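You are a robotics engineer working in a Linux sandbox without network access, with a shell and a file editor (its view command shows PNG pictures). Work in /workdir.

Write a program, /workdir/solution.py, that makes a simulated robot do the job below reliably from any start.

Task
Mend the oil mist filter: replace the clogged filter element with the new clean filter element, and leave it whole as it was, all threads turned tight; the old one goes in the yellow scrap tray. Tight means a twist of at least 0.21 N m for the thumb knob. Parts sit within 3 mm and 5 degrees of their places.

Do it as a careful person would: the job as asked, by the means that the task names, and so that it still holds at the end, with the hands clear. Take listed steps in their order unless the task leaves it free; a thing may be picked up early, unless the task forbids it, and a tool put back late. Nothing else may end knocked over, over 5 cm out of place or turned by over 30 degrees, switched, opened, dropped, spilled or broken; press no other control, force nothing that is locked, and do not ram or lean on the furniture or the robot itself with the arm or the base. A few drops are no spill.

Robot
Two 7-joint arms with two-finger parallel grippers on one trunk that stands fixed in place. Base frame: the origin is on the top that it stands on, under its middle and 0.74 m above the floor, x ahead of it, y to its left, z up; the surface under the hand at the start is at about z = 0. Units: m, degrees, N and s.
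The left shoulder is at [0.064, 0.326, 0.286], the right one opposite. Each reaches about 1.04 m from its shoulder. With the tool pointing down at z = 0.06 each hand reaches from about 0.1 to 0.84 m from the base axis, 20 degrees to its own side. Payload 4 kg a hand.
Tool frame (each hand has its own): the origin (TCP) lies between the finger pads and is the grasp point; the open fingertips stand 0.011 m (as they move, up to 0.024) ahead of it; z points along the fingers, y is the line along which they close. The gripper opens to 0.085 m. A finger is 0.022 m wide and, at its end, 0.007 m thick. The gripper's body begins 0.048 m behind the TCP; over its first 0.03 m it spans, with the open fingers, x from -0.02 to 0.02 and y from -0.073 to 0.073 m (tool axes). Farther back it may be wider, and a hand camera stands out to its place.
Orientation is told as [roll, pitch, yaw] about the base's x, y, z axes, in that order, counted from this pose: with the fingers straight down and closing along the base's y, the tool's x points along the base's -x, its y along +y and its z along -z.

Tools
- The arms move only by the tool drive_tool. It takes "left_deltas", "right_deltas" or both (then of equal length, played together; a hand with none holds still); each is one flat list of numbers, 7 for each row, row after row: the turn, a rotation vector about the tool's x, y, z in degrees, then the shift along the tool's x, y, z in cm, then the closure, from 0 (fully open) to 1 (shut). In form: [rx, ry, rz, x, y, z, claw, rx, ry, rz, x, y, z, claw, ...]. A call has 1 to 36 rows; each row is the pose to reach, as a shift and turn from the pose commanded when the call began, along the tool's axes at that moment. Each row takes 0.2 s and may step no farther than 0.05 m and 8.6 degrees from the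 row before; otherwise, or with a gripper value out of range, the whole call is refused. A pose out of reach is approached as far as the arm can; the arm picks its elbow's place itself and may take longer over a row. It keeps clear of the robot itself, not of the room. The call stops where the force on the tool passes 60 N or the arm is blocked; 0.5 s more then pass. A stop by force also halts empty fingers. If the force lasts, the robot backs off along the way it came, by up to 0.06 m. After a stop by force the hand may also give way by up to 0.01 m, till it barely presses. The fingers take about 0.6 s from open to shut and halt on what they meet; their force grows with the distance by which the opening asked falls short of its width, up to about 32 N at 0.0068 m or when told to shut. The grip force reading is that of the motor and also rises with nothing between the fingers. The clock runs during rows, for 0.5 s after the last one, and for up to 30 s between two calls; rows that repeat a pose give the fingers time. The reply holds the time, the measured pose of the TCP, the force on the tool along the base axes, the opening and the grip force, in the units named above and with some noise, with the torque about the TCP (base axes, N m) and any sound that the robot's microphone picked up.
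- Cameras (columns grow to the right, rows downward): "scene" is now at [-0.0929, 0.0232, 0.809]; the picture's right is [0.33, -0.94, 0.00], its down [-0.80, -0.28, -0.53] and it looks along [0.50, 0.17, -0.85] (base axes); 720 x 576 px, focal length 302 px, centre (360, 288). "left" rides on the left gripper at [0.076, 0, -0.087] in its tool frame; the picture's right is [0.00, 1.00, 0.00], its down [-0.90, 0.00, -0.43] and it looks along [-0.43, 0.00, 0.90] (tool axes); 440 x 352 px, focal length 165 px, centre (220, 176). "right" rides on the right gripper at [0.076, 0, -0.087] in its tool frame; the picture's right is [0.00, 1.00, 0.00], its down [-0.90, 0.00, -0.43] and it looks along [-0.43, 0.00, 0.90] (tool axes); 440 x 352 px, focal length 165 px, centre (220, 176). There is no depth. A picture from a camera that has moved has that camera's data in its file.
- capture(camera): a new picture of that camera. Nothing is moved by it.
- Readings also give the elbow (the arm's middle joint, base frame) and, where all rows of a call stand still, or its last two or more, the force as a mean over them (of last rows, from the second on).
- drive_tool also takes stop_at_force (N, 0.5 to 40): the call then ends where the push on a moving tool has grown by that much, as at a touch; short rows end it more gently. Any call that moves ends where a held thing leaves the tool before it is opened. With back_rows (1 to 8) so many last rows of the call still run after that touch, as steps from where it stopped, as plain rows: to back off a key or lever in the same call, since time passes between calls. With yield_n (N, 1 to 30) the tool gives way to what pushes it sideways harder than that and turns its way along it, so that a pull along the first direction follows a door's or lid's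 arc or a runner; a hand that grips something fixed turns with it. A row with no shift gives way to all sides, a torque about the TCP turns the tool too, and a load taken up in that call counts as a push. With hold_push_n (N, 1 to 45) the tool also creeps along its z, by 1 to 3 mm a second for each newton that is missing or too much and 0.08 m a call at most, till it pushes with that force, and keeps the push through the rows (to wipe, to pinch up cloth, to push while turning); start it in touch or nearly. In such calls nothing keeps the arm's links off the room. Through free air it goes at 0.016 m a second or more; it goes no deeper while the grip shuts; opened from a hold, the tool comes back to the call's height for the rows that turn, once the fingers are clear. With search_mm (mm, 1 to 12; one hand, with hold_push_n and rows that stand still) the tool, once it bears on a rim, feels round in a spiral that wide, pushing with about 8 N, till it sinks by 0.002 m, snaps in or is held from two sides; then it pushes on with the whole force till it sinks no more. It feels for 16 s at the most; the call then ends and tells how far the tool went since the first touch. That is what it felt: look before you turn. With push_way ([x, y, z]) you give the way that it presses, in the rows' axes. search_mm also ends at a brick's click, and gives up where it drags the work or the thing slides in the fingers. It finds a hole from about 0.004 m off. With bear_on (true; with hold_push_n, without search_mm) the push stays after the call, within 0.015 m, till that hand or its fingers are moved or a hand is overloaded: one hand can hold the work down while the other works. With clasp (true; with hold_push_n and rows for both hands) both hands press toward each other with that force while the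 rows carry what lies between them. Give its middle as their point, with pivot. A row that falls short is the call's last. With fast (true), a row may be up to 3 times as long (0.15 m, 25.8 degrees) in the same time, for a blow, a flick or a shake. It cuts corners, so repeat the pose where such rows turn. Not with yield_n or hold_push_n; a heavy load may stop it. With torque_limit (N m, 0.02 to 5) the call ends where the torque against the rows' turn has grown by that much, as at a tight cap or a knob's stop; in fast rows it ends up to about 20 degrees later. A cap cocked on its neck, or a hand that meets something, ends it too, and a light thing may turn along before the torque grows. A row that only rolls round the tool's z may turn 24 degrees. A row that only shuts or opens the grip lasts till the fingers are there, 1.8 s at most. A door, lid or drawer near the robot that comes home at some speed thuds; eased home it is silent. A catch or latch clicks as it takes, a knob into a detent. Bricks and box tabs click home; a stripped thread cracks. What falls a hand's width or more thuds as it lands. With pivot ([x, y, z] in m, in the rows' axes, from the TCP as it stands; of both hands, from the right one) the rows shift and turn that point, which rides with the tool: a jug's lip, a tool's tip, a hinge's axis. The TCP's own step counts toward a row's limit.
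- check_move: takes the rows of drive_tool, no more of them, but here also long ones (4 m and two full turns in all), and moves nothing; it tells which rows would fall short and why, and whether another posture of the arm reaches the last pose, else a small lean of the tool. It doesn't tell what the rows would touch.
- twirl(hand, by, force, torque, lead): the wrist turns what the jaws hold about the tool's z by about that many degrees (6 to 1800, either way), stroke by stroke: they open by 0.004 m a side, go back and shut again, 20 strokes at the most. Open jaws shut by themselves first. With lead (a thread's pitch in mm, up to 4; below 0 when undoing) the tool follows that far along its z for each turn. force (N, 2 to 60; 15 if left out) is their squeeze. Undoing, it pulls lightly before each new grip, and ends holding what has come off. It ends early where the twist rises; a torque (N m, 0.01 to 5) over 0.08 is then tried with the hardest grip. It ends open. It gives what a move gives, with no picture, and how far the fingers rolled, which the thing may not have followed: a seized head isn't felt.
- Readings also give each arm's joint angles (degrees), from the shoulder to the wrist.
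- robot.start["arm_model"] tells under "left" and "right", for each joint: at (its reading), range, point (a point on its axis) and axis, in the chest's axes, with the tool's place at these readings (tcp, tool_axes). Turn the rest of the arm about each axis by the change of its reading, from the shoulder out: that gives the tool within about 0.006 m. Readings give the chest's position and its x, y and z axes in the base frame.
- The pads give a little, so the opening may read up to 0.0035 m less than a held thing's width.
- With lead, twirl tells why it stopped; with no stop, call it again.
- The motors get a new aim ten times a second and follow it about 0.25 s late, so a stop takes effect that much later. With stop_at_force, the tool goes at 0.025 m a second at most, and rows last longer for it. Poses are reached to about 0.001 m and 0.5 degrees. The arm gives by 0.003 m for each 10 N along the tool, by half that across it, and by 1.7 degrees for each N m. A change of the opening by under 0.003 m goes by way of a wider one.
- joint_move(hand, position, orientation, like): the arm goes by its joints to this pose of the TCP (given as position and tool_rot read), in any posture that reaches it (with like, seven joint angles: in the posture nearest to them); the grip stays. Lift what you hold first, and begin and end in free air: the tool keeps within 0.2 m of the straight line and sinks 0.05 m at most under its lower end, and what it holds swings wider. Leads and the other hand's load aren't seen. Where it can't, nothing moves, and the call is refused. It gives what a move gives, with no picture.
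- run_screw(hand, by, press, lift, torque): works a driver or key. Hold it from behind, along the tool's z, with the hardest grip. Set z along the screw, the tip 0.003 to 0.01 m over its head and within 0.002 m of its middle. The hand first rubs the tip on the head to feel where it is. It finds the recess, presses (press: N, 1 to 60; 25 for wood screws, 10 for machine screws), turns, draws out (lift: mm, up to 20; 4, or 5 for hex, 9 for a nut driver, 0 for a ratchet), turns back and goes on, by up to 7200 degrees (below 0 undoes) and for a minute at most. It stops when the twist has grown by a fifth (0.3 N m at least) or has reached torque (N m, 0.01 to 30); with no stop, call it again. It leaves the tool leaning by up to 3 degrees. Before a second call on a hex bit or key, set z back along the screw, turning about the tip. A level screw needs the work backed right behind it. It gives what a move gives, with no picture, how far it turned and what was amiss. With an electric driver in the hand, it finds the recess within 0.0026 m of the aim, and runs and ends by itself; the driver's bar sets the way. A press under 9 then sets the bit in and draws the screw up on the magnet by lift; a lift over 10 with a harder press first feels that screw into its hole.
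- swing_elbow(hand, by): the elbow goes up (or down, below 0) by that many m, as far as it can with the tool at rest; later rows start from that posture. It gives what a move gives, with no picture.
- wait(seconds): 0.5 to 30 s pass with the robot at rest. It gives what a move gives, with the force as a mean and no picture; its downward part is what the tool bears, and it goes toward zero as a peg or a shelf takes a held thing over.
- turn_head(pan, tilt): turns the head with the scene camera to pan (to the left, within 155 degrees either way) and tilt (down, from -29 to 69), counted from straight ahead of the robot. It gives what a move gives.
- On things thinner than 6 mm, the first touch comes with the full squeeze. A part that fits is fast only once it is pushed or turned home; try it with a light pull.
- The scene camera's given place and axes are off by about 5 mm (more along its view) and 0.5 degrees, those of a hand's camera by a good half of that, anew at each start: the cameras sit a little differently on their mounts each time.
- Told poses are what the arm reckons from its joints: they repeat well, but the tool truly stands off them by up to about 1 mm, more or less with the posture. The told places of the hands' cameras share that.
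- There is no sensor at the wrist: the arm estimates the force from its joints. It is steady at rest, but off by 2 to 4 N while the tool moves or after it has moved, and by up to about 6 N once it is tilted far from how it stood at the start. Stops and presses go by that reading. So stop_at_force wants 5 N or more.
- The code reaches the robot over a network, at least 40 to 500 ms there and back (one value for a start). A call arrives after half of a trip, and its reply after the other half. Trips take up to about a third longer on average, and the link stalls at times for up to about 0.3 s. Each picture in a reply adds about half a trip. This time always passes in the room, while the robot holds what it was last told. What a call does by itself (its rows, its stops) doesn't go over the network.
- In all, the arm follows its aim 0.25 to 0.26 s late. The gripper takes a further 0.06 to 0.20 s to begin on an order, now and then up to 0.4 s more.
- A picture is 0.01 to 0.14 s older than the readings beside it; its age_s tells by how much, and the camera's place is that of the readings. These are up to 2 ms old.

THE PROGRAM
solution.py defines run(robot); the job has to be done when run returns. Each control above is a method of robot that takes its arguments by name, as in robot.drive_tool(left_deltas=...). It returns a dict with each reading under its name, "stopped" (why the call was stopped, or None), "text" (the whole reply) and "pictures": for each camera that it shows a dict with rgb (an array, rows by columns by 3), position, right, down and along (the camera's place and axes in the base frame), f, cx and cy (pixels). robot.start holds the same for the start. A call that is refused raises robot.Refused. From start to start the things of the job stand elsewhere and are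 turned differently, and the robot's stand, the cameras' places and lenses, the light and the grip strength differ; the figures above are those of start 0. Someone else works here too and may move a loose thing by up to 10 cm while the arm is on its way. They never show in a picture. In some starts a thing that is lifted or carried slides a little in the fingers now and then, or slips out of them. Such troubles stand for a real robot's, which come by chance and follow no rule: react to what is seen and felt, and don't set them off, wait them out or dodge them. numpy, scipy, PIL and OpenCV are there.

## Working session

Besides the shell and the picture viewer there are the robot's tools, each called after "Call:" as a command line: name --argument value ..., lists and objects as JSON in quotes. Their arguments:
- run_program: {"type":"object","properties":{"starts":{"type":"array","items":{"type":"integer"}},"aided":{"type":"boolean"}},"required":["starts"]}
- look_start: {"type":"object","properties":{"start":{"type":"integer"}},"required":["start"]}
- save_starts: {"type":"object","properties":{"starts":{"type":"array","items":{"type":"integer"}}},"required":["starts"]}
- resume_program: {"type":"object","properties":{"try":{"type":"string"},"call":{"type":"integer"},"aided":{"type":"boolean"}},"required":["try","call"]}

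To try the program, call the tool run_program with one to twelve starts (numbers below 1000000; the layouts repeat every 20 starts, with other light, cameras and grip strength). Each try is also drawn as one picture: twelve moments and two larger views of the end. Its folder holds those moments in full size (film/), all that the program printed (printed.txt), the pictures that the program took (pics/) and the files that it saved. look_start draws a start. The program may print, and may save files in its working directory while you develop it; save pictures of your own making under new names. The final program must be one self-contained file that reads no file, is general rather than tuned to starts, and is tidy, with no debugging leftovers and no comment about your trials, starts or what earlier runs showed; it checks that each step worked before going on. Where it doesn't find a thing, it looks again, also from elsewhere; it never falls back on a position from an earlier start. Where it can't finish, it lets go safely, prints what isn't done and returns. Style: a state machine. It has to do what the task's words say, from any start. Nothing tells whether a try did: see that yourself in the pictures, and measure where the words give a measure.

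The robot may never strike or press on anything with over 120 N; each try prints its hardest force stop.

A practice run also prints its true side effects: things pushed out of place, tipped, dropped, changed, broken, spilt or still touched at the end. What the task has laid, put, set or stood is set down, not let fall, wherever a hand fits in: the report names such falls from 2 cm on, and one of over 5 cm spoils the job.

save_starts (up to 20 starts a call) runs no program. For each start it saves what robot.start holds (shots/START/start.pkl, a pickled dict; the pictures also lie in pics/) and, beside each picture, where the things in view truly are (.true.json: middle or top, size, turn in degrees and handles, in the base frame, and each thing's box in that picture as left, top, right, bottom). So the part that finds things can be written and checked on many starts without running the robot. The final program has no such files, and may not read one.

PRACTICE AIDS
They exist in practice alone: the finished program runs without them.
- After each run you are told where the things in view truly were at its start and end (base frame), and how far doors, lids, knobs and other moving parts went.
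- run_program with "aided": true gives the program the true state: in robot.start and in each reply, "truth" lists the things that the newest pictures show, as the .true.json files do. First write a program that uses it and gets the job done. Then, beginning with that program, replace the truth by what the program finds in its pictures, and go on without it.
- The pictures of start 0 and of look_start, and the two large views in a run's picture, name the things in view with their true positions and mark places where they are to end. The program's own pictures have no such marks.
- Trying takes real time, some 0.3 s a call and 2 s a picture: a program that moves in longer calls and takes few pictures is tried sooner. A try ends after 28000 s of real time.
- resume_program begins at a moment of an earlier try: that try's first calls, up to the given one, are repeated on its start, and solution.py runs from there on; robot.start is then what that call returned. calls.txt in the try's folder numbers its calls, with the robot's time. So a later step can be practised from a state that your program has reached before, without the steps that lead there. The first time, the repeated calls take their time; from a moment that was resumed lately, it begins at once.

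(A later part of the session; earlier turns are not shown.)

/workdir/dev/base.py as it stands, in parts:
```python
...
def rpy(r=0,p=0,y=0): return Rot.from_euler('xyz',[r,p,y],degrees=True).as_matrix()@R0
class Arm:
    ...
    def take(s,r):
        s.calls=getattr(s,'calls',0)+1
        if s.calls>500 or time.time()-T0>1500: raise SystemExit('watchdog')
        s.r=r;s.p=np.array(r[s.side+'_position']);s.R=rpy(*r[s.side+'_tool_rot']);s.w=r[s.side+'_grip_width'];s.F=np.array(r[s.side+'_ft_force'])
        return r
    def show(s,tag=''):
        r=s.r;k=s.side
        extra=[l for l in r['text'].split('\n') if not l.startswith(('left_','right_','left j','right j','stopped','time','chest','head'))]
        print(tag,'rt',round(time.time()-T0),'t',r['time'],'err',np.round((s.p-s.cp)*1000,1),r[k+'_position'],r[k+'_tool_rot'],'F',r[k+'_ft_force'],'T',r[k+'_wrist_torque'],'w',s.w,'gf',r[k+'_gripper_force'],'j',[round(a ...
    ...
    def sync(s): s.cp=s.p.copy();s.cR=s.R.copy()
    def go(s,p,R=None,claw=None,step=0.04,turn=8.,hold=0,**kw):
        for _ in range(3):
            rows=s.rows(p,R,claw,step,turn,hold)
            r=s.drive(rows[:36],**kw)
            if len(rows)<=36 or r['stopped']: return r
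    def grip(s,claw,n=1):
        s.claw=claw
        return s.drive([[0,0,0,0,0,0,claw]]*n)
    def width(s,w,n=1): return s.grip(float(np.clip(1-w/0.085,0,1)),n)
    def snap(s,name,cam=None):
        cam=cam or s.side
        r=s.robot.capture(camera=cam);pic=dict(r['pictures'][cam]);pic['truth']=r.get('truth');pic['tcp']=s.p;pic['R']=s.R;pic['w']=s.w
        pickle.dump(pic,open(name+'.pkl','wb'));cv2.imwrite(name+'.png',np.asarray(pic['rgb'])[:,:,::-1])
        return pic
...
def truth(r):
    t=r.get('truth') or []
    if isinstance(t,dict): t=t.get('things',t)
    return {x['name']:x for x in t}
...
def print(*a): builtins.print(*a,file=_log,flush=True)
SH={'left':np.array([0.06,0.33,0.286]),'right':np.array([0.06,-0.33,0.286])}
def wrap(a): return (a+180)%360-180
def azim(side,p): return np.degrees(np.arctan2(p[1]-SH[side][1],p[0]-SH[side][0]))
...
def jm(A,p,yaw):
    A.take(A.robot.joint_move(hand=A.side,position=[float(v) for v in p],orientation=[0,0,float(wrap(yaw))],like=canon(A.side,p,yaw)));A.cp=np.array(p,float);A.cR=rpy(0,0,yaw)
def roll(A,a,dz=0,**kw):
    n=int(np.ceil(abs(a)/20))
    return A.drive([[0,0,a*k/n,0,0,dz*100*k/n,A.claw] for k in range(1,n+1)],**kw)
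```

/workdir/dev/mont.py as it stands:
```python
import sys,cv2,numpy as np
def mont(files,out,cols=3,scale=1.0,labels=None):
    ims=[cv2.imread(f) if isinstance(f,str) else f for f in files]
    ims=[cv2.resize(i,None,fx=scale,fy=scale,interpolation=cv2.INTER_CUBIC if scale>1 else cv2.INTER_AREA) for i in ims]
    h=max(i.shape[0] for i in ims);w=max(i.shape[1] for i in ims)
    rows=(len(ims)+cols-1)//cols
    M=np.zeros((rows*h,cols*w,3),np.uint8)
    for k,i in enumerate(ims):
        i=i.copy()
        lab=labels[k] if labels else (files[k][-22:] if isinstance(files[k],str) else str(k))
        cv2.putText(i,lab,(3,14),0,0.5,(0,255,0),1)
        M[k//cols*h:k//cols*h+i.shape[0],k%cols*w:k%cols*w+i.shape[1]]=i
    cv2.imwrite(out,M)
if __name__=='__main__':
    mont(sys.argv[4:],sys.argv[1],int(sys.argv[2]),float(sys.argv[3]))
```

```bash
cd /workdir; cat > dev/f.sh <<'E'
sed -e 's/the force on the tool changed.*got/STOP/' -e 's/ rt [0-9]*//' -e 's/out of reach, approached as far as the arm can/OOR/' -e 's/, /,/g' -e 's/stopped in //' -e 's/(right hand)//'
E
for s in 3 4 12 2; do echo == $s; grep -E '^pull [0-9]|^undo|wound' runs/008_start$s/log.txt | sed -e 's/T \[[^]]*\]//'| sh dev/f.sh | cut -c1-170 | tail -n 3; done; echo == 13;  tail -22 runs/008_start13/log.txt | grep -B3 -A1 ' rt ' | sh dev/f.sh | cut -c1-300; grep -n -B4 -A3 'hover clean' runs/008_start13/log.txt | sh dev/f.sh | cut -c1-330;  echo == 0; grep -B2 -A1 'held filter housing' runs/008_start0/log.txt | sh dev/f.sh | cut -c1-330; echo == 11;  grep -B2 -A1 'held charcoal' runs/008_start11/log.txt | tail -4| sh dev/f.sh | cut -c1-330; grep -l leant runs/008*/log.txt
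```

```text
== 3
undo t 41.3 err [-0.6  0.3  2.8] [0.2384,0.0783,0.1665] [0.2,-0.2,11.4] F [0.2,-2.9,5.6]  w 0.0296 gf 38.8 j [24,54,-80,98,55,77,76]  
undo t 120.8 err [0.  0.  2.2] [0.239,0.078,0.1708] [0.4,-0.1,11.5] F [0.8,0.3,3.8]  w 0.032 gf 38.8 j [24,54,-81,97,55,78,77]  
pull 7 t 122.2 err [ 0.   0.1 -0.8] [0.239,0.0781,0.1708] [0.3,0.1,11.5] F [1.3,0.9,-3.1]  w 0.032 gf 38.4 j [24,54,-81,97,54,78,77]  
== 4
undo t 38.1 err [-0.4  0.6  0.5] [0.3056,0.1166,0.1642] [0.3,-0.2,6.5] F [-1.1,1.8,-0.2]  w 0.0296 gf 36.4 j [27,54,-69,85,51,77,86]  
undo t 110.1 err [-0.2  0.5  0.7] [0.3058,0.1165,0.1693] [0.3,-0.1,6.2] F [-2.0,2.6,2.7]  w 0.032 gf 37.0 j [27,54,-70,84,51,78,86]  
pull 7 t 111.3 err [-0.2  0.5 -2.3] [0.3058,0.1165,0.1693] [0.2,-0.1,6.6] F [-1.3,2.2,-3.7]  w 0.032 gf 36.9 j [27,54,-70,84,51,78,86]  
== 12
undo t 39.2 err [-0.9  0.1  0.1] [0.2111,0.0841,0.1638] [0.1,0.0,15.2] F [-4.7,-0.6,0.8]  w 0.0301 gf 40.2 j [28,54,-80,99,55,77,76]  
undo t 119.3 err [-1.1  0.2  0.8] [0.2109,0.0842,0.1694] [0.2,0.2,14.9] F [-4.3,-3.0,1.4]  w 0.0317 gf 39.6 j [27,56,-84,98,57,81,74]  
pull 7 t 120.6 err [-1.   0.2 -2.2] [0.211,0.0842,0.1694] [0.2,0.3,15.1] F [-2.6,-0.8,-3.4]  w 0.0317 gf 39.6 j [27,56,-84,98,57,81,74]  
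== 2
undo t 113.0 err [-0.1 -0.7 -0.3] [0.1939,0.1153,0.1683] [-0.1,0.0,18.5] F [-2.4,-2.8,-2.3]  w 0.0312 gf 34.5 j [33,55,-79,93,55,79,79]  
pull 7 t 114.1 err [ 0.  -0.7 -3.3] [0.194,0.1153,0.1683] [-0.1,0.0,18.8] F [-2.9,-1.0,-8.2]  w 0.0312 gf 34.8 j [33,55,-79,93,55,79,79]  
pull 8 t 126.5 err [ 0.  -0.7  0.1] [0.194,0.1153,0.1723] [0.3,0.0,18.1] F [1.0,0.1,0.1]  w 0.0308 gf 34.0 j [33,58,-84,93,58,83,76]  
== 13
30-     held clogged filter element [0.371,0.191,0.185] yaw -101.0 tilt 0 in tool [-0.2 -0.5 25.7]
31-     low clogged filter element [0.342,-0.156,0.041] yaw -139.0 tilt 0 in tool [ 0.  -0.5 26.2]
32-     parked clogged filter element [0.343,-0.156,0.032] yaw -139.0 tilt 0 in tool [ 0.9 -0.  87.9]
33-     high clean filter element [0.234,0.323,0.028] yaw -13.0 tilt 0 in tool [ 56.3   0.5 151.5]
34:     hover clean filter element [0.234,0.323,0.028] yaw -13.0 tilt 0 in tool [26.2  0.8 72.2]
35-     held clean filter element [0.234,0.323,0.185] yaw -13.0 tilt 0 in tool [ 8.1  0.1 23.7]
36-left has t 241.3 err [ 0.6  0.  -1. ] [0.2346,0.323,0.21] [-0.2,-20.2,177.9] F [-0.9,0.2,-1.4] T [0.07,-0.21,-0.17] w 0.0411 gf 38.8 j [-24,7,-29,124,3,70,-5]  
37-     low clean filter element [0.131,0.231,0.037] yaw -69.0 tilt 1 in tool [ 8.9 -0.2 23.7]
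38-     parked clean filter element [0.131,0.23,0.028] yaw -69.0 tilt 0 in tool [30.6 -0.1 82.3]
39-left home t 256.9 err [ 2.3 -0.9  0.2] [0.2223,0.5991,0.2602] [-0.4,0.1,-121.4] F [0.5,-0.5,-1.3] T [0.19,-0.06,0.06] w 0.0851 gf 0.0 j [-121,36,-98,110,37,79,-46]  
40-     high clean filter element [0.131,0.23,0.028] yaw -69.0 tilt 0 in tool [  0.7   2.8 163.3]
41:     hover clean filter element [0.131,0.23,0.028] yaw -69.0 tilt 0 in tool [  0.6   4.  157.8]
42- t 264.0 err [0. 0. 0.] [0.1269,0.2284,0.1856] [0.0,0.4,-96.7] F [-0.3,-0.1,-1.0] T [0.12,-0.03,0.07] w 0.0622 gf 0.0 j [63,46,-40,71,29,73,-20]  ['right hand OOR: row 1 (row 1: the arm would meet the other arm; short by 0.019 m and 0.0 degrees)']
43-     held clean filter element [0.131,0.23,0.028] yaw -69.0 tilt 0 in tool [-1.500e+00  1.000e-01  1.838e+02]
44-     filter stand [0.371,0.191,0.073] [0.13,0.13,0.145] -100.0 0 [0.0,0.145]
== 0
     stack filter housing [0.258,0.086,0.078] yaw -46.0 tilt 0 in tool [-6.000e-01  1.000e-01  1.115e+02]
 t 188.7 err [0. 0. 0.] [0.2582,0.0868,0.2284] [0.2,0.0,-115.4] F [-0.6,0.2,0.1] T [-0.04,0.29,0.06] w 0.0 gf 25.7 j [33,34,-51,89,28,71,-24] row 12 : the held thing left the tool; the commanded pose is now the measured one 
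     held filter housing [0.263,0.083,0.109] yaw -41.0 tilt 17 in tool [ -1.4   5.5 119.4]
     filter stand [0.258,0.086,0.073] [0.13,0.13,0.145] -46.0 0 [0.0,0.145]
== 11
     hover charcoal disc [0.15,0.232,0.008] yaw -18.0 tilt 0 in tool [  3.6  -0.8 172.1]
 t 333.4 err [0. 0. 0.] [0.1499,0.2288,0.1798] [0.1,-0.1,-99.0] F [0.7,0.0,-1.1] T [0.07,-0.16,0.1] w 0.0704 gf 0.0 j [60,48,-45,70,34,75,-22]  ['right hand OOR: row 1 (row 1: the arm would meet the other arm; short by 0.02 m and 0.0 degrees)']
     held charcoal disc [0.15,0.232,0.008] yaw -18.0 tilt 0 in tool [  3.6  -0.7 171.7]
     filter stand [0.274,0.145,0.073] [0.13,0.13,0.145] -39.0 0 [0.0,0.145]
```

```bash
cd /workdir; for s in 2 7 8 10 16 18; do echo == $s; grep -E '^put|^search' runs/008_start$s/log.txt | sed -e 's/T \[[^]]*\]//' -e 's/err \[[^]]*\]//' -e 's/ gf .*j \[[^]]*\]//' -e 's/stopped in row.*got//' | sh dev/f.sh | grep -B1 -A1 search| cut -c1-230; done; for s in 2 8; do echo == $s; grep -A60 'put thumb' runs/008_start$s/log.txt | sed  -e 's/err \[[^]]*\]//' -e 's/ gf .*j \[[^]]*\]//' | sh dev/f.sh | cut -c1-220 | grep -vE '^do [1-5]|stand|hood' | awk '!/thread thumb/ || NR<6 || NR>11'; done
```

```text
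== 2
put seal disc t 268.8  [0.1931,0.1137,0.1684] [0.2,0.2,-106.8] F [0.3,1.0,0.1]  w 0.044  
search t 280.9  [0.1933,0.1157,0.1258] [0.4,-0.6,-106.6] F [0.9,1.4,-0.5]  w 0.044 row 3 : it sank and bears again,or is held from two sides; the commanded pose is now the measured one ['the right tool went since the first touch: 
put2 t 281.9  [0.1935,0.1159,0.1258] [0.4,-0.6,-106.6] F [0.0,0.6,-0.3]  w 0.044  
== 7
put charcoal disc t 329.6  [0.2376,0.161,0.1405] [0.2,-0.1,-110.2] F [-0.7,-1.1,0.1]  w 0.0499  
search t 346.8  [0.2392,0.1613,0.1401] [0.3,-0.5,-110.2] F [-0.2,0.2,7.6]  w 0.0499  ['the right tool went since the first touch: [0.0014,0.0002,-0.0003]']
put2 t 348.1  [0.2391,0.1609,0.1401] [0.3,-0.2,-110.6] F [-1.2,-0.1,-0.1]  w 0.0499  
put vent hood t 365.2  [0.2367,0.1597,0.1528] [0.3,-0.2,-109.9] F [0.8,-0.7,0.4]  w 0.058  
search t 369.4  [0.2372,0.1582,0.1467] [-0.1,0.2,-109.8] F [-0.2,0.4,0.3]  w 0.058 row 3 : it sank and bears again,or is held from two sides; the commanded pose is now the measured one ['the right tool went since the first touch: 
put2 t 370.2  [0.2372,0.1582,0.1467] [0.0,0.2,-109.8] F [-0.2,-0.6,3.5]  w 0.058  
== 8
put seal disc t 302.0  [0.2339,0.1901,0.1688] [0.1,0.4,-108.7] F [2.3,0.0,0.8]  w 0.0415  
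search t 308.4  [0.2362,0.1899,0.1258] [-0.2,0.3,-108.3] F [2.2,0.5,2.0]  w 0.0408 row 3 : it sank and bears again,or is held from two sides; the commanded pose is now the measured one ['the right tool went since the first touch: 
put2 t 309.7  [0.2362,0.1901,0.1258] [-0.2,0.3,-108.3] F [4.0,0.9,1.9]  w 0.0408  
== 10
put seal disc t 307.0  [0.2285,0.23,0.1688] [-0.1,-0.3,-106.7] F [-0.6,0.1,-0.1]  w 0.042  
search t 326.9  [0.2291,0.2314,0.1258] [0.1,0.1,-106.5] F [-1.5,-3.1,8.0]  w 0.0408  ['the right tool went since the first touch: [0.0004,0.0017,-0.0003]']
put2 t 327.9  [0.2288,0.231,0.1259] [0.1,0.1,-107.2] F [-0.9,-0.3,0.7]  w 0.0408  
put filter housing t 349.6  [0.2264,0.2321,0.1448] [0.0,0.0,-106.9] F [-1.1,-1.4,1.3]  w 0.0576  
search t 355.3  [0.2271,0.2298,0.1117] [0.3,-0.1,-106.9] F [-0.1,0.8,1.9]  w 0.0576 row 3 : it sank and bears again,or is held from two sides; the commanded pose is now the measured one ['the right tool went since the first touch:
put2 t 356.6  [0.2271,0.23,0.1117] [0.3,0.0,-106.9] F [0.1,0.6,1.6]  w 0.0576  
== 16
put seal disc t 330.4  [0.2466,0.1511,0.1691] [0.2,-0.1,-111.4] F [-1.1,0.1,0.4]  w 0.042  
search t 337.6  [0.2434,0.1497,0.1265] [0.2,0.0,-111.3] F [-2.4,-0.5,1.1]  w 0.042 row 3 : it sank and bears again,or is held from two sides; the commanded pose is now the measured one ['the right tool went since the first touch: 
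put2 t 339.0  [0.2434,0.15,0.1265] [0.2,0.0,-111.3] F [-1.9,-0.9,0.6]  w 0.042  
--
put vent hood t 411.3  [0.2425,0.1504,0.1529] [0.3,-0.2,-111.2] F [-2.7,0.5,2.1]  w 0.0575  
search t 415.4  [0.2437,0.149,0.1469] [0.1,0.0,-111.1] F [-1.1,-0.5,1.8]  w 0.0575 row 3 : it sank and bears again,or is held from two sides; the commanded pose is now the measured one ['the right tool went since the first touch: 
put2 t 416.5  [0.2436,0.1491,0.1469] [0.2,0.0,-111.1] F [-1.4,-1.3,4.9]  w 0.0575  
== 18
put vent hood t 415.3  [0.3589,0.223,0.1598] [0.2,-0.1,-118.9] F [2.3,1.6,-1.3]  w 0.058  
search t 423.6  [0.3592,0.2249,0.1475] [0.2,-0.6,-118.6] F [-0.2,-1.2,2.1]  w 0.058 row 3 : it sank and bears again,or is held from two sides; the commanded pose is now the measured one ['the right tool went since the first touch:
put2 t 424.6  [0.3594,0.225,0.1474] [0.2,-0.5,-118.7] F [-1.0,-2.2,6.2]  w 0.058  
== 2
put thumb knob t 345.8  [0.194,0.1155,0.1676] [0.2,-0.2,-106.6] F [-0.5,1.2,0.9] T [-0.1,-0.01,0.09] w 0.03 row 4 : STOP 
     in thumb knob [0.194,0.116,0.152] yaw -88.0 tilt 0 in tool [ 0.5 -0.2 15.6]
start t 348.0  [0.1939,0.1157,0.1674] [0.0,-0.3,127.9] F [-1.6,-1.9,2.5] T [-0.02,0.27,-0.06] w 0.03  
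     thread thumb knob [0.194,0.116,0.152] yaw 148.0 tilt 0 in tool [-0.1 -0.3 15.4]
pull t 349.3  [0.1939,0.1157,0.1675] [-0.1,-0.1,128.2] F [-2.6,-0.1,-6.2] T [0.08,0.17,-0.09] w 0.03  
do 0 t 361.4  [0.1932,0.1165,0.167] [-0.1,-0.2,128.1] F [-3.3,-1.9,0.6] T [0.17,0.01,-0.09] w 0.0316  
     thread thumb knob [0.194,0.116,0.148] yaw 95.0 tilt 0 in tool [ 1.2  0.  15.4]
do 6 t 425.2  [0.1934,0.1167,0.1625] [-0.2,-0.2,128.3] F [-2.7,-0.5,1.0] T [0.04,0.08,0.03] w 0.0308  
     thread thumb knob [0.194,0.116,0.147] yaw -157.0 tilt 0 in tool [ 1.   0.  15.5]
do 7 t 435.1  [0.1934,0.1169,0.1622] [0.0,-0.2,128.0] F [-2.8,-2.0,1.6] T [0.11,-0.08,-0.05] w 0.0316  
     thread thumb knob [0.194,0.116,0.146] yaw -48.0 tilt 0 in tool [ 1.1  0.1 16.2]
do 8 t 444.6  [0.1946,0.1146,0.1611] [-0.2,0.1,-52.2] F [0.8,0.5,3.1] T [-0.49,0.25,-0.08] w 0.0296 row 5 : the torque grew by the amount asked; the commanded pose is now the measured one 
     thread thumb knob [0.194,0.116,0.146] yaw -119.0 tilt 0 in tool [ 1.4  0.4 15.1]
loaded t 446.3  [0.1946,0.1146,0.161] [-0.2,0.1,-51.6] F [0.1,0.7,-0.3] T [0.26,-0.14,0.05] w 0.0296  
free t 448.8  [0.1946,0.1146,0.161] [-0.2,0.1,-51.6] F [1.1,0.8,0.0] T [-0.11,0.28,0.05] w 0.0452  
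     thumb knob [0.194,0.116,0.146] [0.032,0.032,0.019] -119.0 0 [0.137,0.156]
probe t 453.0  [0.1947,0.1154,0.1613] [0.1,0.2,8.4] F [0.3,5.9,0.5] T [-0.6,-0.03,-0.17] w 0.0316  
probe t 454.9  [0.1947,0.1152,0.1612] [0.2,0.2,7.1] F [-0.7,4.4,1.2] T [0.04,-0.08,0.0] w 0.0316  
probe t 456.8  [0.1944,0.1152,0.1612] [0.3,0.3,5.6] F [-0.2,4.1,2.1] T [0.0,0.07,-0.19] w 0.0312  
probe t 458.7  [0.1941,0.1152,0.1613] [0.0,0.3,4.1] F [-1.1,6.3,-0.9] T [-0.03,-0.06,-0.09] w 0.0312  
probe t 460.6  [0.194,0.1152,0.1613] [0.1,0.5,2.6] F [-2.1,4.6,0.7] T [-0.28,-0.02,-0.1] w 0.0308  
probe t 462.6  [0.1939,0.1151,0.1612] [0.3,0.2,1.0] F [-1.6,4.0,1.3] T [-0.24,-0.04,-0.09] w 0.0308  
probe t 464.6  [0.1941,0.1151,0.1612] [0.2,0.4,-0.5] F [-2.9,6.0,0.3] T [-0.22,-0.14,-0.04] w 0.0304  
probe t 466.5  [0.1943,0.1151,0.1612] [0.2,0.6,-2.2] F [-2.2,4.4,1.7] T [-0.3,-0.09,-0.16] w 0.03  
probe t 468.4  [0.1942,0.1151,0.1612] [0.2,0.3,-3.5] F [0.8,4.6,2.6] T [-0.16,0.24,0.06] w 0.03  
free t 472.4  [0.1942,0.1152,0.1612] [0.2,0.4,-3.8] F [0.1,-0.2,0.9] T [0.11,0.04,0.05] w 0.0456  
     thumb knob [0.194,0.116,0.146] [0.032,0.032,0.019] -119.0 0 [0.137,0.156]
== 8
put thumb knob t 389.1  [0.2363,0.1899,0.1678] [0.1,0.0,-108.7] F [0.6,0.2,2.6] T [-0.11,0.27,0.1] w 0.0299 row 4 : STOP 
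     in thumb knob [0.236,0.19,0.152] yaw -174.0 tilt 0 in tool [-0.  -0.3 15.8]
start t 391.8  [0.236,0.1905,0.1677] [-0.1,-0.1,126.0] F [2.0,0.5,0.5] T [0.31,0.2,-0.03] w 0.0296  
     thread thumb knob [0.236,0.19,0.152] yaw 60.0 tilt 0 in tool [ 0.4  0.3 15.7]
pull t 393.5  [0.236,0.1905,0.1677] [0.0,0.0,126.1] F [3.3,3.1,-4.8] T [0.24,0.27,-0.08] w 0.0296  
do 0 t 404.9  [0.2364,0.1899,0.1674] [-0.2,-0.2,126.1] F [1.9,1.0,0.5] T [0.47,0.39,0.1] w 0.032  
     thread thumb knob [0.236,0.19,0.148] yaw 12.0 tilt 0 in tool [-0.1  0.2 15.3]
do 6 t 474.2  [0.2366,0.1898,0.1623] [-0.1,-0.3,126.3] F [2.1,1.5,-0.7] T [0.16,0.15,0.11] w 0.0316  
     thread thumb knob [0.236,0.19,0.147] yaw 122.0 tilt 0 in tool [-0.4  0.4 15.3]
twirl t 510.5  [0.2357,0.1897,0.1614] [0.1,0.1,-129.9] F [1.9,1.9,0.4] T [-0.2,0.31,0.0] w 0.0445 the twist at the wrist rose to the torque asked for ['fingers rolled: 312.0','strokes: 4']
loaded t 512.2  [0.2358,0.1897,0.1615] [0.1,0.1,-129.9] F [1.5,2.3,0.0] T [-0.22,0.27,-0.04] w 0.0445  
free t 514.9  [0.2358,0.1897,0.1614] [0.1,0.1,-129.9] F [1.7,1.6,-0.2] T [-0.17,0.32,-0.1] w 0.0445  
     thumb knob [0.236,0.19,0.146] [0.032,0.032,0.019] 161.0 0 [0.137,0.156]
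probe t 520.0  [0.2365,0.1898,0.1615] [0.1,-0.1,-70.0] F [2.4,2.2,-0.4] T [0.01,-0.14,0.07] w 0.0316  
probe t 522.3  [0.2364,0.19,0.1614] [0.2,-0.1,-71.3] F [6.1,3.1,1.3] T [-0.17,0.8,0.02] w 0.0316  
probe t 524.5  [0.2364,0.1902,0.1614] [0.2,-0.1,-72.9] F [4.3,1.8,0.2] T [-0.17,0.48,-0.12] w 0.0316  
probe t 526.8  [0.2364,0.19,0.1613] [0.2,-0.1,-74.5] F [5.0,3.0,3.0] T [-0.12,0.5,-0.07] w 0.0313  
probe t 529.1  [0.2363,0.1902,0.1613] [0.3,0.0,-76.0] F [3.2,3.5,1.9] T [-0.16,0.17,-0.06] w 0.0313  
probe t 531.4  [0.2364,0.1901,0.1613] [0.3,0.1,-77.3] F [4.9,3.0,1.7] T [0.04,0.65,-0.21] w 0.0313  
probe t 533.7  [0.2364,0.1901,0.1612] [0.2,0.3,-79.1] F [4.4,2.4,0.7] T [0.26,0.39,-0.08] w 0.0309  
probe t 535.9  [0.2364,0.1901,0.1612] [0.3,0.1,-80.5] F [3.5,1.9,-0.6] T [-0.01,0.22,-0.17] w 0.0309  
probe t 538.2  [0.2364,0.1901,0.1612] [0.2,0.2,-82.1] F [3.6,3.9,0.1] T [-0.14,0.47,-0.15] w 0.0303  
free t 541.9  [0.2364,0.1901,0.1611] [0.1,0.1,-82.3] F [1.9,0.2,2.0] T [0.07,0.4,0.08] w 0.0449  
     thumb knob [0.236,0.19,0.146] [0.032,0.032,0.019] 160.0 0 [0.137,0.156]
```

```bash
cd /workdir; python3 - <<'E'
import re,glob
for f in sorted(glob.glob('runs/008*/log.txt')):
    prev=None;out=[]
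    for l in open(f):
        m=re.match(r'\s+(held|low|aim|in) (.*?) \[.*tilt (\d+) in tool \[(.*)\]',l)
        if m:
            v=[float(x) for x in m[4].split()]
            if m[1]!='held' and prev and (max(abs(a-b) for a,b in zip(v,prev))>1.8 or int(m[3])>1) or (m[1]=='held' and (int(m[3])>1 or abs(v[0])>1.8)): out.append(f'{m[1]} {m[2].split()[0]} {prev if m[1]!="held" else ""}->{v} t{m[3]}')
            prev=v
    print(f[9:17],out)
E
grep -h -E 'held (filter|seal|vent|char|cl|th)' runs/008_start{2,7,8,10,16,18,11,13}/log.txt | sed -E 's/ +held (\w+).*tool \[ *\S+ +\S+ +(\S+) *\]/\1 \2/' | sort | awk '{a[$1]=a[$1]" "$2} END{for(k in a)print k,a[k]}'; grep -E '(high|hover) seal' runs/008_start8/log.txt; grep -c twirl runs/008_start{2,7,8,10,16,18}/log.txt
cat > dev/e7.py <<'E'
Z=np.array([0,0,1.])
def ori(h,t=0): return rpy(0,0,h-180)@Rot.from_euler('y',t,degrees=True).as_matrix()
def run(robot):
    L=Arm(robot,'left');A=Arm(robot,'right');T=truth(robot.start)
    c=np.array(T['filter stand']['centre']);c[2]=0
    A.go([A.p[0],A.p[1],0.26]);jm(A,[0.38,-0.24,0.24],16-180)
    u=(L.p-SH['left'])*[1,1,0];u/=np.linalg.norm(u);q=SH['left']+0.28*u;q[2]=0.26
    L.go(q);jm(L,[0.22,0.60,0.26],59-180);L.show('park')
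    robot.turn_head(pan=10,tilt=64);A.snap('s0','scene');L.snap('l0');A.snap('r0')
    h=azim('right',c);A.go(c+0.24*Z,ori(h));A.snap('cal0');A.go(c+0.18*Z);A.snap('cal1');roll(A,100);A.snap('cal2');roll(A,-200);A.snap('cal3');A.show('wound')
    A.take(robot.swing_elbow(hand='right',by=0.3));A.show('swung')
    def st(tag):
        t=truth(robot.capture(camera='right'));print(tag,'knob',wrap(t['thumb knob']['yaw']-t['filter stand']['yaw']),'stand',t['filter stand']['yaw']-T['filter stand']['yaw'],'Tz',A.r['right_wrist_torque'][2],'w',A.w,A.r['right_gripper_force'],A.r['stopped'],[l for l in A.r['text'].split('\n') if 'sound' in l or 'rolled' in l])
    A.go(c+0.162*Z,claw=0.45,step=0.02);A.take(robot.wait(seconds=0.6));st('free')
    if c[1]<0.1:
        A.grip(1)
        for k in range(16):
            roll(A,12);A.take(robot.wait(seconds=0.6));st(12*k+12)
    else:
        for tq in (0.15,0.21,0.3,0.4,0.5,0.7,1.0):
            A.take(robot.twirl(hand='right',by=120,lead=1.0,force=20,torque=tq));A.sync();st(tq)
    A.width(0.045);A.take(robot.wait(seconds=0.6));st('free');A.go(c+0.19*Z,claw=0)
E
cat dev/base.py dev/e7.py > solution.py
```

```text
start0/l ['held charcoal ->[1.9, 0.0, 13.8] t0', 'held filter ->[-1.4, 5.5, 119.4] t17']
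start10/ ['held thumb ->[-0.2, -0.1, 14.8] t2', 'aim thumb [-0.2, -0.1, 14.8]->[-0.8, -0.1, 15.3] t2']
start11/ ['held charcoal ->[3.6, -0.7, 171.7] t0']
start12/ ['low thumb [-0.0, 1.4, 18.0]->[-2.6, 0.2, 8.8] t0', 'low vent [0.3, -1.0, 16.6]->[-11.1, 0.6, 31.0] t0']
start13/ ['held clean ->[8.1, 0.1, 23.7] t0']
start16/ ['aim filter [1.1, -0.5, 33.7]->[0.7, -0.1, 31.9] t0', 'in filter [0.7, -0.1, 31.9]->[0.5, -0.0, 33.7] t0', 'in thumb [0.4, 0.2, 14.7]->[0.5, 0.3, 12.0] t0']
start18/ []
start2/l ['held clean ->[8.1, 0.2, 24.4] t0', 'held seal ->[2.5, -0.0, 18.7] t0']
start3/l ['low thumb [-0.3, 1.5, 18.7]->[-9.7, -0.6, 9.5] t0', 'held vent ->[-9.3, 0.8, 70.7] t0']
start4/l ['low thumb [-0.1, -1.1, 18.0]->[-12.8, 0.8, 9.2] t0']
start7/l ['held clean ->[9.0, 0.3, 23.8] t0', 'aim clean [9.0, 0.3, 23.8]->[9.4, -0.2, 24.8] t2', 'held vent ->[2.1, -0.1, 15.2] t0']
start8/l []
clean  1.838e+02 23.7 23.8 24.4 25.3 25.6 26.6 26.6 26.9 27.1 27.1
charcoal  14.4 14.7 14.8 14.9 14.9 15. 15.1 15.1 15.1 15.3 15.5 15.5 15.7 16.9 171.7
clogged  25.7 25.8 25.9 26.4 26.4 26.9 27.8 29.1
thumb  14.8 15. 15.7 15.9 16. 16.1 16.3 16.4 16.4 16.6 17. 17.2 17.3 17.5
seal  17.5 18.3 18.7 18.7 18.8 18.8 18.9 19. 19.2 19.4 19.7 19.9 20. 20.2 20.4
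filter  32. 32.2 32.6 32.8 32.9 33.1 33.4 33.5 33.5 33.7 33.9 33.9 34.1 34.2 34.8
vent  14.8 15. 15.1 15.2 15.3 15.3 15.4 15.4 15.5 15.8 15.9 16.1 17.2 17.2
     high seal disc [0.16, -0.019, 0.005] yaw -134.0 tilt 0 in tool [  0.8  -0.3 185.1]
     hover seal disc [0.149, -0.069, 0.005] yaw -134.0 tilt 0 in tool [-49.2   4.   54.2]
     hover seal disc [0.149, -0.072, 0.005] yaw -134.0 tilt 0 in tool [-2.5  1.1 53.5]
runs/008_start2/log.txt:0
runs/008_start7/log.txt:1
runs/008_start8/log.txt:1
runs/008_start10/log.txt:1
runs/008_start16/log.txt:1
runs/008_start18/log.txt:1
```

Call:
run_program --starts '[9,19,17,1]' --aided true

```text
start 9: the program ran to its end; ended at 83 s after 73 calls; force stops 0; side effects: none; picture: runs/009_start9/film.png
truly, at the start (base frame, m): filter stand middle [0.206, 0.034, 0.073], turned -69.0 degrees; clean filter element middle [0.15, 0.24, 0.028], turned -142.0 degrees; filter housing middle [0.206, 0.034, 0.078], turned -69.0 degrees; vent hood middle [0.206, 0.034, 0.131], turned -69.0 degrees; thumb knob middle [0.206, 0.034, 0.146], turned -69.0 degrees; scrap tray top [0.213, -0.165, 0.004], turned -90.0 degrees; filter leaflet middle [0.521, 0.077, 0.133], turned -90.0 degrees; yellow scrap tray middle [0.213, -0.165, 0.015], turned -90.0 degrees; spares board middle [0.274, 0.393, 0.008], turned -117.0 degrees
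truly, at the end (base frame, m): filter stand middle [0.207, 0.033, 0.073], turned -76.0 degrees; clean filter element middle [0.15, 0.24, 0.028], turned -142.0 degrees; filter housing middle [0.207, 0.033, 0.078], turned -76.0 degrees; vent hood middle [0.207, 0.033, 0.131], turned -76.0 degrees; thumb knob middle [0.207, 0.033, 0.146], turned -148.0 degrees; scrap tray top [0.213, -0.165, 0.004], turned -90.0 degrees; yellow scrap tray middle [0.213, -0.165, 0.015], turned -90.0 degrees; filter leaflet middle [0.521, 0.077, 0.133], turned -90.0 degrees; spares board middle [0.274, 0.393, 0.008], turned -117.0 degrees

start 19: the program ran to its end; ended at 88 s after 73 calls; force stops 0; side effects: none; picture: runs/009_start19/film.png
truly, at the start (base frame, m): filter stand middle [0.246, 0.08, 0.073], turned -91.0 degrees; clean filter element middle [0.278, 0.375, 0.043], turned 128.0 degrees; filter housing middle [0.246, 0.08, 0.078], turned -91.0 degrees; vent hood middle [0.246, 0.08, 0.131], turned -91.0 degrees; thumb knob middle [0.246, 0.08, 0.146], turned -91.0 degrees; scrap tray top [0.292, -0.176, 0.004], turned -86.0 degrees; filter leaflet middle [0.532, 0.139, 0.133], turned -85.0 degrees; yellow scrap tray middle [0.292, -0.176, 0.015], turned -86.0 degrees; spares board middle [0.251, 0.406, 0.008], turned -90.0 degrees
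truly, at the end (base frame, m): filter stand middle [0.246, 0.08, 0.073], turned -92.0 degrees; clean filter element middle [0.278, 0.375, 0.043], turned 128.0 degrees; filter housing middle [0.246, 0.08, 0.078], turned -92.0 degrees; charcoal disc middle [0.246, 0.08, 0.124], turned -92.0 degrees; vent hood middle [0.246, 0.08, 0.131], turned -92.0 degrees; thumb knob middle [0.246, 0.08, 0.146], turned -163.0 degrees; scrap tray top [0.292, -0.176, 0.004], turned -86.0 degrees; filter leaflet middle [0.532, 0.139, 0.133], turned -85.0 degrees; yellow scrap tray middle [0.292, -0.176, 0.015], turned -86.0 degrees; spares board middle [0.251, 0.406, 0.008], turned -90.0 degrees

start 17: the program ran to its end; ended at 124 s after 38 calls; force stops 0; side effects: none; picture: runs/009_start17/film.png
truly, at the start (base frame, m): filter stand middle [0.227, 0.169, 0.073], turned -109.0 degrees; clean filter element middle [0.231, 0.392, 0.028], turned 3.0 degrees; filter housing middle [0.227, 0.169, 0.078], turned -109.0 degrees; vent hood middle [0.227, 0.169, 0.131], turned -109.0 degrees; thumb knob middle [0.227, 0.169, 0.146], turned -109.0 degrees; scrap tray top [0.254, -0.082, 0.004], turned -90.0 degrees; spares board middle [0.27, 0.507, 0.008], turned -96.0 degrees; yellow scrap tray middle [0.254, -0.082, 0.015], turned -90.0 degrees; filter leaflet middle [0.558, 0.235, 0.133], turned -93.0 degrees
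truly, at the end (base frame, m): filter stand middle [0.227, 0.169, 0.073], turned -109.0 degrees; clean filter element middle [0.231, 0.392, 0.028], turned 3.0 degrees; filter housing middle [0.227, 0.169, 0.078], turned -109.0 degrees; vent hood middle [0.227, 0.169, 0.131], turned -109.0 degrees; thumb knob middle [0.227, 0.169, 0.146], turned 179.0 degrees; scrap tray top [0.254, -0.082, 0.004], turned -90.0 degrees; spares board middle [0.27, 0.507, 0.008], turned -96.0 degrees; yellow scrap tray middle [0.254, -0.082, 0.015], turned -90.0 degrees; filter leaflet middle [0.558, 0.235, 0.133], turned -93.0 degrees

start 1: the program ran to its end; ended at 135 s after 38 calls; force stops 0; side effects: none; picture: runs/009_start1/film.png
truly, at the start (base frame, m): filter stand middle [0.246, 0.137, 0.073], turned -144.0 degrees; clean filter element middle [0.376, 0.346, 0.02], turned -107.0 degrees; filter housing middle [0.246, 0.137, 0.078], turned -144.0 degrees; charcoal disc middle [0.246, 0.137, 0.124], turned -144.0 degrees; vent hood middle [0.246, 0.137, 0.131], turned -144.0 degrees; thumb knob middle [0.246, 0.137, 0.146], turned -144.0 degrees; scrap tray top [0.322, -0.096, 0.004], turned -117.0 degrees; spares board middle [0.277, 0.402, 0.008], turned -102.0 degrees; yellow scrap tray middle [0.322, -0.096, 0.015], turned -117.0 degrees; filter leaflet middle [0.569, 0.182, 0.133], turned -92.0 degrees
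truly, at the end (base frame, m): filter stand middle [0.246, 0.137, 0.073], turned -144.0 degrees; clean filter element middle [0.376, 0.346, 0.02], turned -107.0 degrees; filter housing middle [0.246, 0.137, 0.078], turned -144.0 degrees; vent hood middle [0.246, 0.137, 0.131], turned -144.0 degrees; thumb knob middle [0.246, 0.137, 0.146], turned 143.0 degrees; scrap tray top [0.322, -0.096, 0.004], turned -117.0 degrees; yellow scrap tray middle [0.322, -0.096, 0.015], turned -117.0 degrees; spares board middle [0.277, 0.402, 0.008], turned -102.0 degrees; filter leaflet middle [0.569, 0.182, 0.133], turned -92.0 degrees
```

```bash
cd /workdir; for s in 9 19 17 1; do echo == $s; sh dev/f.sh < runs/009_start$s/log.txt | sed -e 's/None \[\]//' -e 's/ F \[.*gf//' | cut -c1-200; done
```

```text
== 9
park t 17.7 err [ 0.1  0.  -0.3] [0.2201,0.6,0.2597] [0.2,0.0,-121.2] 0.1 j [-56,4,4,112,0,64,2]  
wound t 29.2 err [ 0.3  0.1 -0.3] [0.2063,0.0341,0.1797] [0.0,0.2,-11.8] 0.1 j [20,56,-92,106,57,82,44]  
swung t 33.3 err [ 0.   0.1 -0.2] [0.206,0.0341,0.1798] [-0.1,0.2,-12.0] 0.0 j [67,20,-1,108,0,52,100]  ['right hand OOR: row 1']
free knob 0.0 stand 0.0 Tz 0.0 w 0.0472 0.0 
12 knob -12.0 stand 0.0 Tz 0.03 w 0.0312 39.2 
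24 knob -24.0 stand 0.0 Tz 0.06 w 0.0312 39.2 
36 knob -36.0 stand 0.0 Tz 0.24 w 0.0312 38.5 
48 knob -47.0 stand 0.0 Tz 0.27 w 0.0312 38.5 
60 knob -52.0 stand 0.0 Tz 0.3 w 0.0316 38.8 
72 knob -52.0 stand 0.0 Tz -0.2 w 0.0316 38.4 
84 knob -51.0 stand 0.0 Tz -0.21 w 0.0296 39.0 
96 knob -59.0 stand 0.0 Tz 0.06 w 0.0296 38.4 
108 knob -70.0 stand 0.0 Tz 0.72 w 0.03 39.1 
120 knob -73.0 stand -1.0 Tz 0.06 w 0.0312 39.2 
132 knob -73.0 stand -1.0 Tz -0.26 w 0.032 38.7 
144 knob -73.0 stand -1.0 Tz 0.06 w 0.0308 38.8 
156 knob -72.0 stand -2.0 Tz 0.11 w 0.0296 39.2 
168 knob -72.0 stand -6.0 Tz 0.25 w 0.0308 38.5 
180 knob -72.0 stand -7.0 Tz 0.1 w 0.032 38.7 
192 knob -72.0 stand -7.0 Tz 0.01 w 0.0312 39.0 
free knob -72.0 stand -7.0 Tz -0.03 w 0.0448 0.2 
== 19
park t 19.0 err [0.  0.  0.2] [0.22,0.6,0.2602] [0.2,0.0,-121.3] 0.1 j [-55,4,5,112,-1,64,2]  
wound t 32.5 err [-0.4 -0.3  0. ] [0.2456,0.0797,0.18] [0.1,-0.1,-14.6] 0.1 j [24,60,-89,96,60,86,48]  
swung t 36.2 err [-0.3 -0.4  0.2] [0.2457,0.0796,0.1802] [0.1,-0.1,-14.6] 0.1 j [55,27,-15,97,8,57,92]  ['right hand OOR: row 1']
free knob 0.0 stand 0.0 Tz -0.11 w 0.0473 0.1 
12 knob -11.0 stand 0.0 Tz 0.13 w 0.0308 32.9 
24 knob -16.0 stand 0.0 Tz 0.09 w 0.0297 33.2 
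36 knob -28.0 stand 0.0 Tz 0.05 w 0.0297 33.7 
48 knob -39.0 stand 0.0 Tz 0.03 w 0.0297 32.4 
60 knob -50.0 stand 0.0 Tz 0.11 w 0.0297 33.2 
72 knob -61.0 stand 0.0 Tz 0.32 w 0.0297 32.3 
84 knob -67.0 stand -1.0 Tz 0.38 w 0.0304 32.4 
96 knob -67.0 stand -1.0 Tz 0.23 w 0.0317 32.4 
108 knob -67.0 stand -1.0 Tz -0.27 w 0.0317 33.2 
120 knob -67.0 stand -1.0 Tz -0.15 w 0.0299 33.1 
132 knob -69.0 stand -1.0 Tz 0.59 w 0.0308 32.3 
144 knob -69.0 stand -1.0 Tz 0.11 w 0.0317 32.6 
156 knob -69.0 stand -1.0 Tz -0.16 w 0.0317 33.2 
168 knob -69.0 stand -1.0 Tz -0.24 w 0.0297 32.9 
180 knob -70.0 stand -1.0 Tz 0.48 w 0.0308 32.7 
192 knob -71.0 stand -1.0 Tz 0.05 w 0.0319 32.8 
free knob -71.0 stand -1.0 Tz 0.02 w 0.0455 0.0 
== 17
park t 18.4 err [ 0.1  0.3 -0.5] [0.2201,0.6003,0.2595] [-0.2,0.0,-120.9] 0.1 j [-58,4,2,112,0,64,0]  
wound t 31.4 err [-0.1  0.1  0.3] [0.2269,0.1691,0.1803] [-0.2,-0.1,-8.6] 0.0 j [37,62,-84,79,62,90,57]  
swung t 34.6 err [-0.2 -0.3  0. ] [0.2268,0.1687,0.18] [-0.2,-0.1,-8.6] 0.0 j [60,37,-20,80,14,65,89]  ['right hand OOR: row 1']
free knob 0.0 stand 0.0 Tz 0.12 w 0.0473 0.0 
0.15 knob -10.0 stand 0.0 Tz 0.05 w 0.0467 0.0 the twist at the wrist rose to the torque asked for ['fingers rolled: 2.0']
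0.21 knob -23.0 stand 0.0 Tz 0.05 w 0.0464 0.0 the twist at the wrist rose to the torque asked for ['fingers rolled: 2.0']
0.3 knob -35.0 stand 0.0 Tz 0.11 w 0.0456 0.0 the twist at the wrist rose to the torque asked for ['fingers rolled: 1.0']
0.4 knob -43.0 stand 0.0 Tz 0.0 w 0.0443 0.0 the twist at the wrist rose to the torque asked for ['fingers rolled: 1.0']
0.5 knob -46.0 stand 0.0 Tz 0.2 w 0.0443 0.1 the twist at the wrist rose to the torque asked for ['fingers rolled: 1.0']
0.7 knob -72.0 stand 0.0 Tz 0.17 w 0.0443 0.1 the twist at the wrist rose to the torque asked for ['fingers rolled: 15.0']
1.0 knob -72.0 stand 0.0 Tz 0.09 w 0.044 0.2 None ['fingers rolled: 120.0']
free knob -72.0 stand 0.0 Tz 0.04 w 0.0451 0.1 
== 1
park t 17.6 err [ 0.  -0.3  0.3] [0.22,0.5997,0.2603] [-0.2,0.0,-121.0] 0.0 j [-54,4,5,112,0,64,1]  
wound t 30.9 err [ 0.9 -0.4  0.2] [0.2469,0.1366,0.1802] [0.1,-0.1,-11.6] 0.0 j [31,64,-89,84,64,91,52]  
swung t 34.4 err [-0.4 -0.3  0. ] [0.2456,0.1367,0.18] [0.0,-0.1,-11.7] 0.1 j [54,35,-24,85,16,63,87]  ['right hand OOR: row 1']
free knob 0.0 stand 0.0 Tz -0.07 w 0.0474 0.0 
0.15 knob -11.0 stand 0.0 Tz -0.32 w 0.0477 0.0 the twist at the wrist rose to the torque asked for ['fingers rolled: 2.0']
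0.21 knob -20.0 stand 0.0 Tz -0.01 w 0.0477 0.0 the twist at the wrist rose to the torque asked for ['fingers rolled: 1.0']
0.3 knob -32.0 stand 0.0 Tz -0.18 w 0.0477 0.1 the twist at the wrist rose to the torque asked for ['fingers rolled: 2.0']
0.4 knob -38.0 stand 0.0 Tz -0.1 w 0.0474 0.0 the twist at the wrist rose to the torque asked for ['fingers rolled: 22.0']
0.5 knob -45.0 stand 0.0 Tz -0.09 w 0.0444 0.0 the twist at the wrist rose to the torque asked for ['fingers rolled: 1.0']
0.7 knob -58.0 stand 0.0 Tz -0.26 w 0.0444 0.1 the twist at the wrist rose to the torque asked for ['fingers rolled: 1.0']
1.0 knob -73.0 stand 0.0 Tz -0.11 w 0.044 0.1 None ['fingers rolled: 120.0']
free knob -73.0 stand 0.0 Tz -0.09 w 0.0451 0.0 
```

```bash
cd /workdir; cat > dev/stats.py <<'E'
import pickle,glob,numpy as np,cv2,collections
def proj(pic,P):
    d=P-np.array(pic['position']);z=d@np.array(pic['along'])
    return np.stack([pic['cx']+pic['f']*(d@np.array(pic['right']))/z,pic['cy']+pic['f']*(d@np.array(pic['down']))/z],-1)
S=collections.defaultdict(list);W=collections.defaultdict(list)
fs=[f for f in glob.glob('runs/00[89]*/*.pkl') if any(k in f for k in('parked','hover','high','stack','seated','s0','s1','l0','r0','cal'))]
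for f in fs:
    pic=pickle.load(open(f,'rb'));im=cv2.GaussianBlur(np.asarray(pic['rgb']).astype(np.float32),(0,0),0.7)+6
    Lg=np.log(im);F=np.stack([Lg[...,0]-Lg[...,1],Lg[...,1]-Lg[...,2],Lg[...,1]],-1)
    G=np.array([[x,y,0] for x in np.arange(.1,.45,.01) for y in np.arange(-.3,.6,.01)]);u=proj(pic,G).astype(int)
    sc=im.shape[1]>500
    ok=(u[:,0]>=0)&(u[:,0]<im.shape[1])&(u[:,1]>=0)&(u[:,1]<(576 if sc else 200));w=np.median(F[u[ok,1],u[ok,0]],0);W[f.split('/')[1]+str(sc)].append(w)
    S['wood',sc].append(F[u[ok,1],u[ok,0]][::10]-w)
    for t in pic['truth']:
        if 'box' not in t or 'centre' not in t or t['tilt']>5 or 'leaf' in t['name']: continue
        if t['foot_top_z'][0]>0.03 and not f.endswith(t['name'].split()[0]+'.pkl'): continue
        a=np.linspace(0,6.28,16);r=t['size'][0]/2*(0.8 if 'tray' not in t['name'] else .55);z=t['foot_top_z'][1] if 'stand' not in t['name'] else .012
        u=proj(pic,np.c_[t['centre'][0]+r*np.cos(a),t['centre'][1]+r*np.sin(a),z+0*a]).astype(int)
        ok=(u[:,0]>=0)&(u[:,0]<im.shape[1])&(u[:,1]>=0)&(u[:,1]<(576 if sc else 205))
        S[t['name'],sc].append(F[u[ok,1],u[ok,0]]-w)
np.set_printoptions(precision=2,suppress=True,linewidth=200)
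for k in sorted(S):
    v=np.concatenate(S[k]);print(f'{k[0]:24s}',int(k[1]),len(v),*[np.percentile(v[:,i],[3,20,50,80,97]) for i in range(3)])
for k in sorted(W)[:14]: print(k,np.min(W[k],0),np.max(W[k],0))
E
python3 dev/stats.py; python3 - <<'E'
import sys;sys.path.insert(0,'/workdir/dev')
from mont import mont
import cv2
R='/workdir/runs/'
mont([cv2.resize(cv2.imread(R+f),(620,496),interpolation=cv2.INTER_CUBIC) for f in ['008_start8/s1.png','008_start13/s1.png','009_start1/l0.png','008_start0/lost_right.png','009_start9/cal1.png','009_start17/cal3.png']],'/workdir/v/a.png',3,1.0)
E
```

```text
wood                     0 31156 [-0.24 -0.03 -0.    0.02  0.05] [-0.39 -0.07 -0.    0.03  0.51] [-0.7  -0.23  0.    0.14  0.31]
wood                     1 7560 [-0.22 -0.03  0.    0.02  0.05] [-0.34 -0.05  0.    0.03  0.49] [-0.62 -0.24 -0.01  0.12  0.32]
008_start0False [0.25 0.41 4.89] [0.27 0.44 5.14]
008_start0True [0.27 0.39 4.84] [0.27 0.39 4.84]
008_start10False [0.2  0.36 4.52] [0.28 0.44 5.08]
008_start10True [0.29 0.43 4.8 ] [0.29 0.43 4.81]
008_start11False [0.17 0.29 4.66] [0.22 0.35 5.04]
008_start11True [0.19 0.33 4.82] [0.19 0.33 4.82]
008_start12False [0.19 0.33 4.77] [0.21 0.35 4.96]
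008_start12True [0.17 0.31 4.77] [0.17 0.31 4.77]
008_start13False [0.19 0.34 4.68] [0.25 0.39 5.05]
008_start13True [0.19 0.35 4.85] [0.19 0.35 4.87]
008_start16False [0.17 0.27 4.56] [0.21 0.31 5.  ]
008_start16True [0.19 0.32 4.77] [0.2  0.32 4.77]
008_start18False [0.22 0.31 4.52] [0.25 0.35 4.82]
008_start18True [0.22 0.32 4.66] [0.22 0.32 4.69]
```

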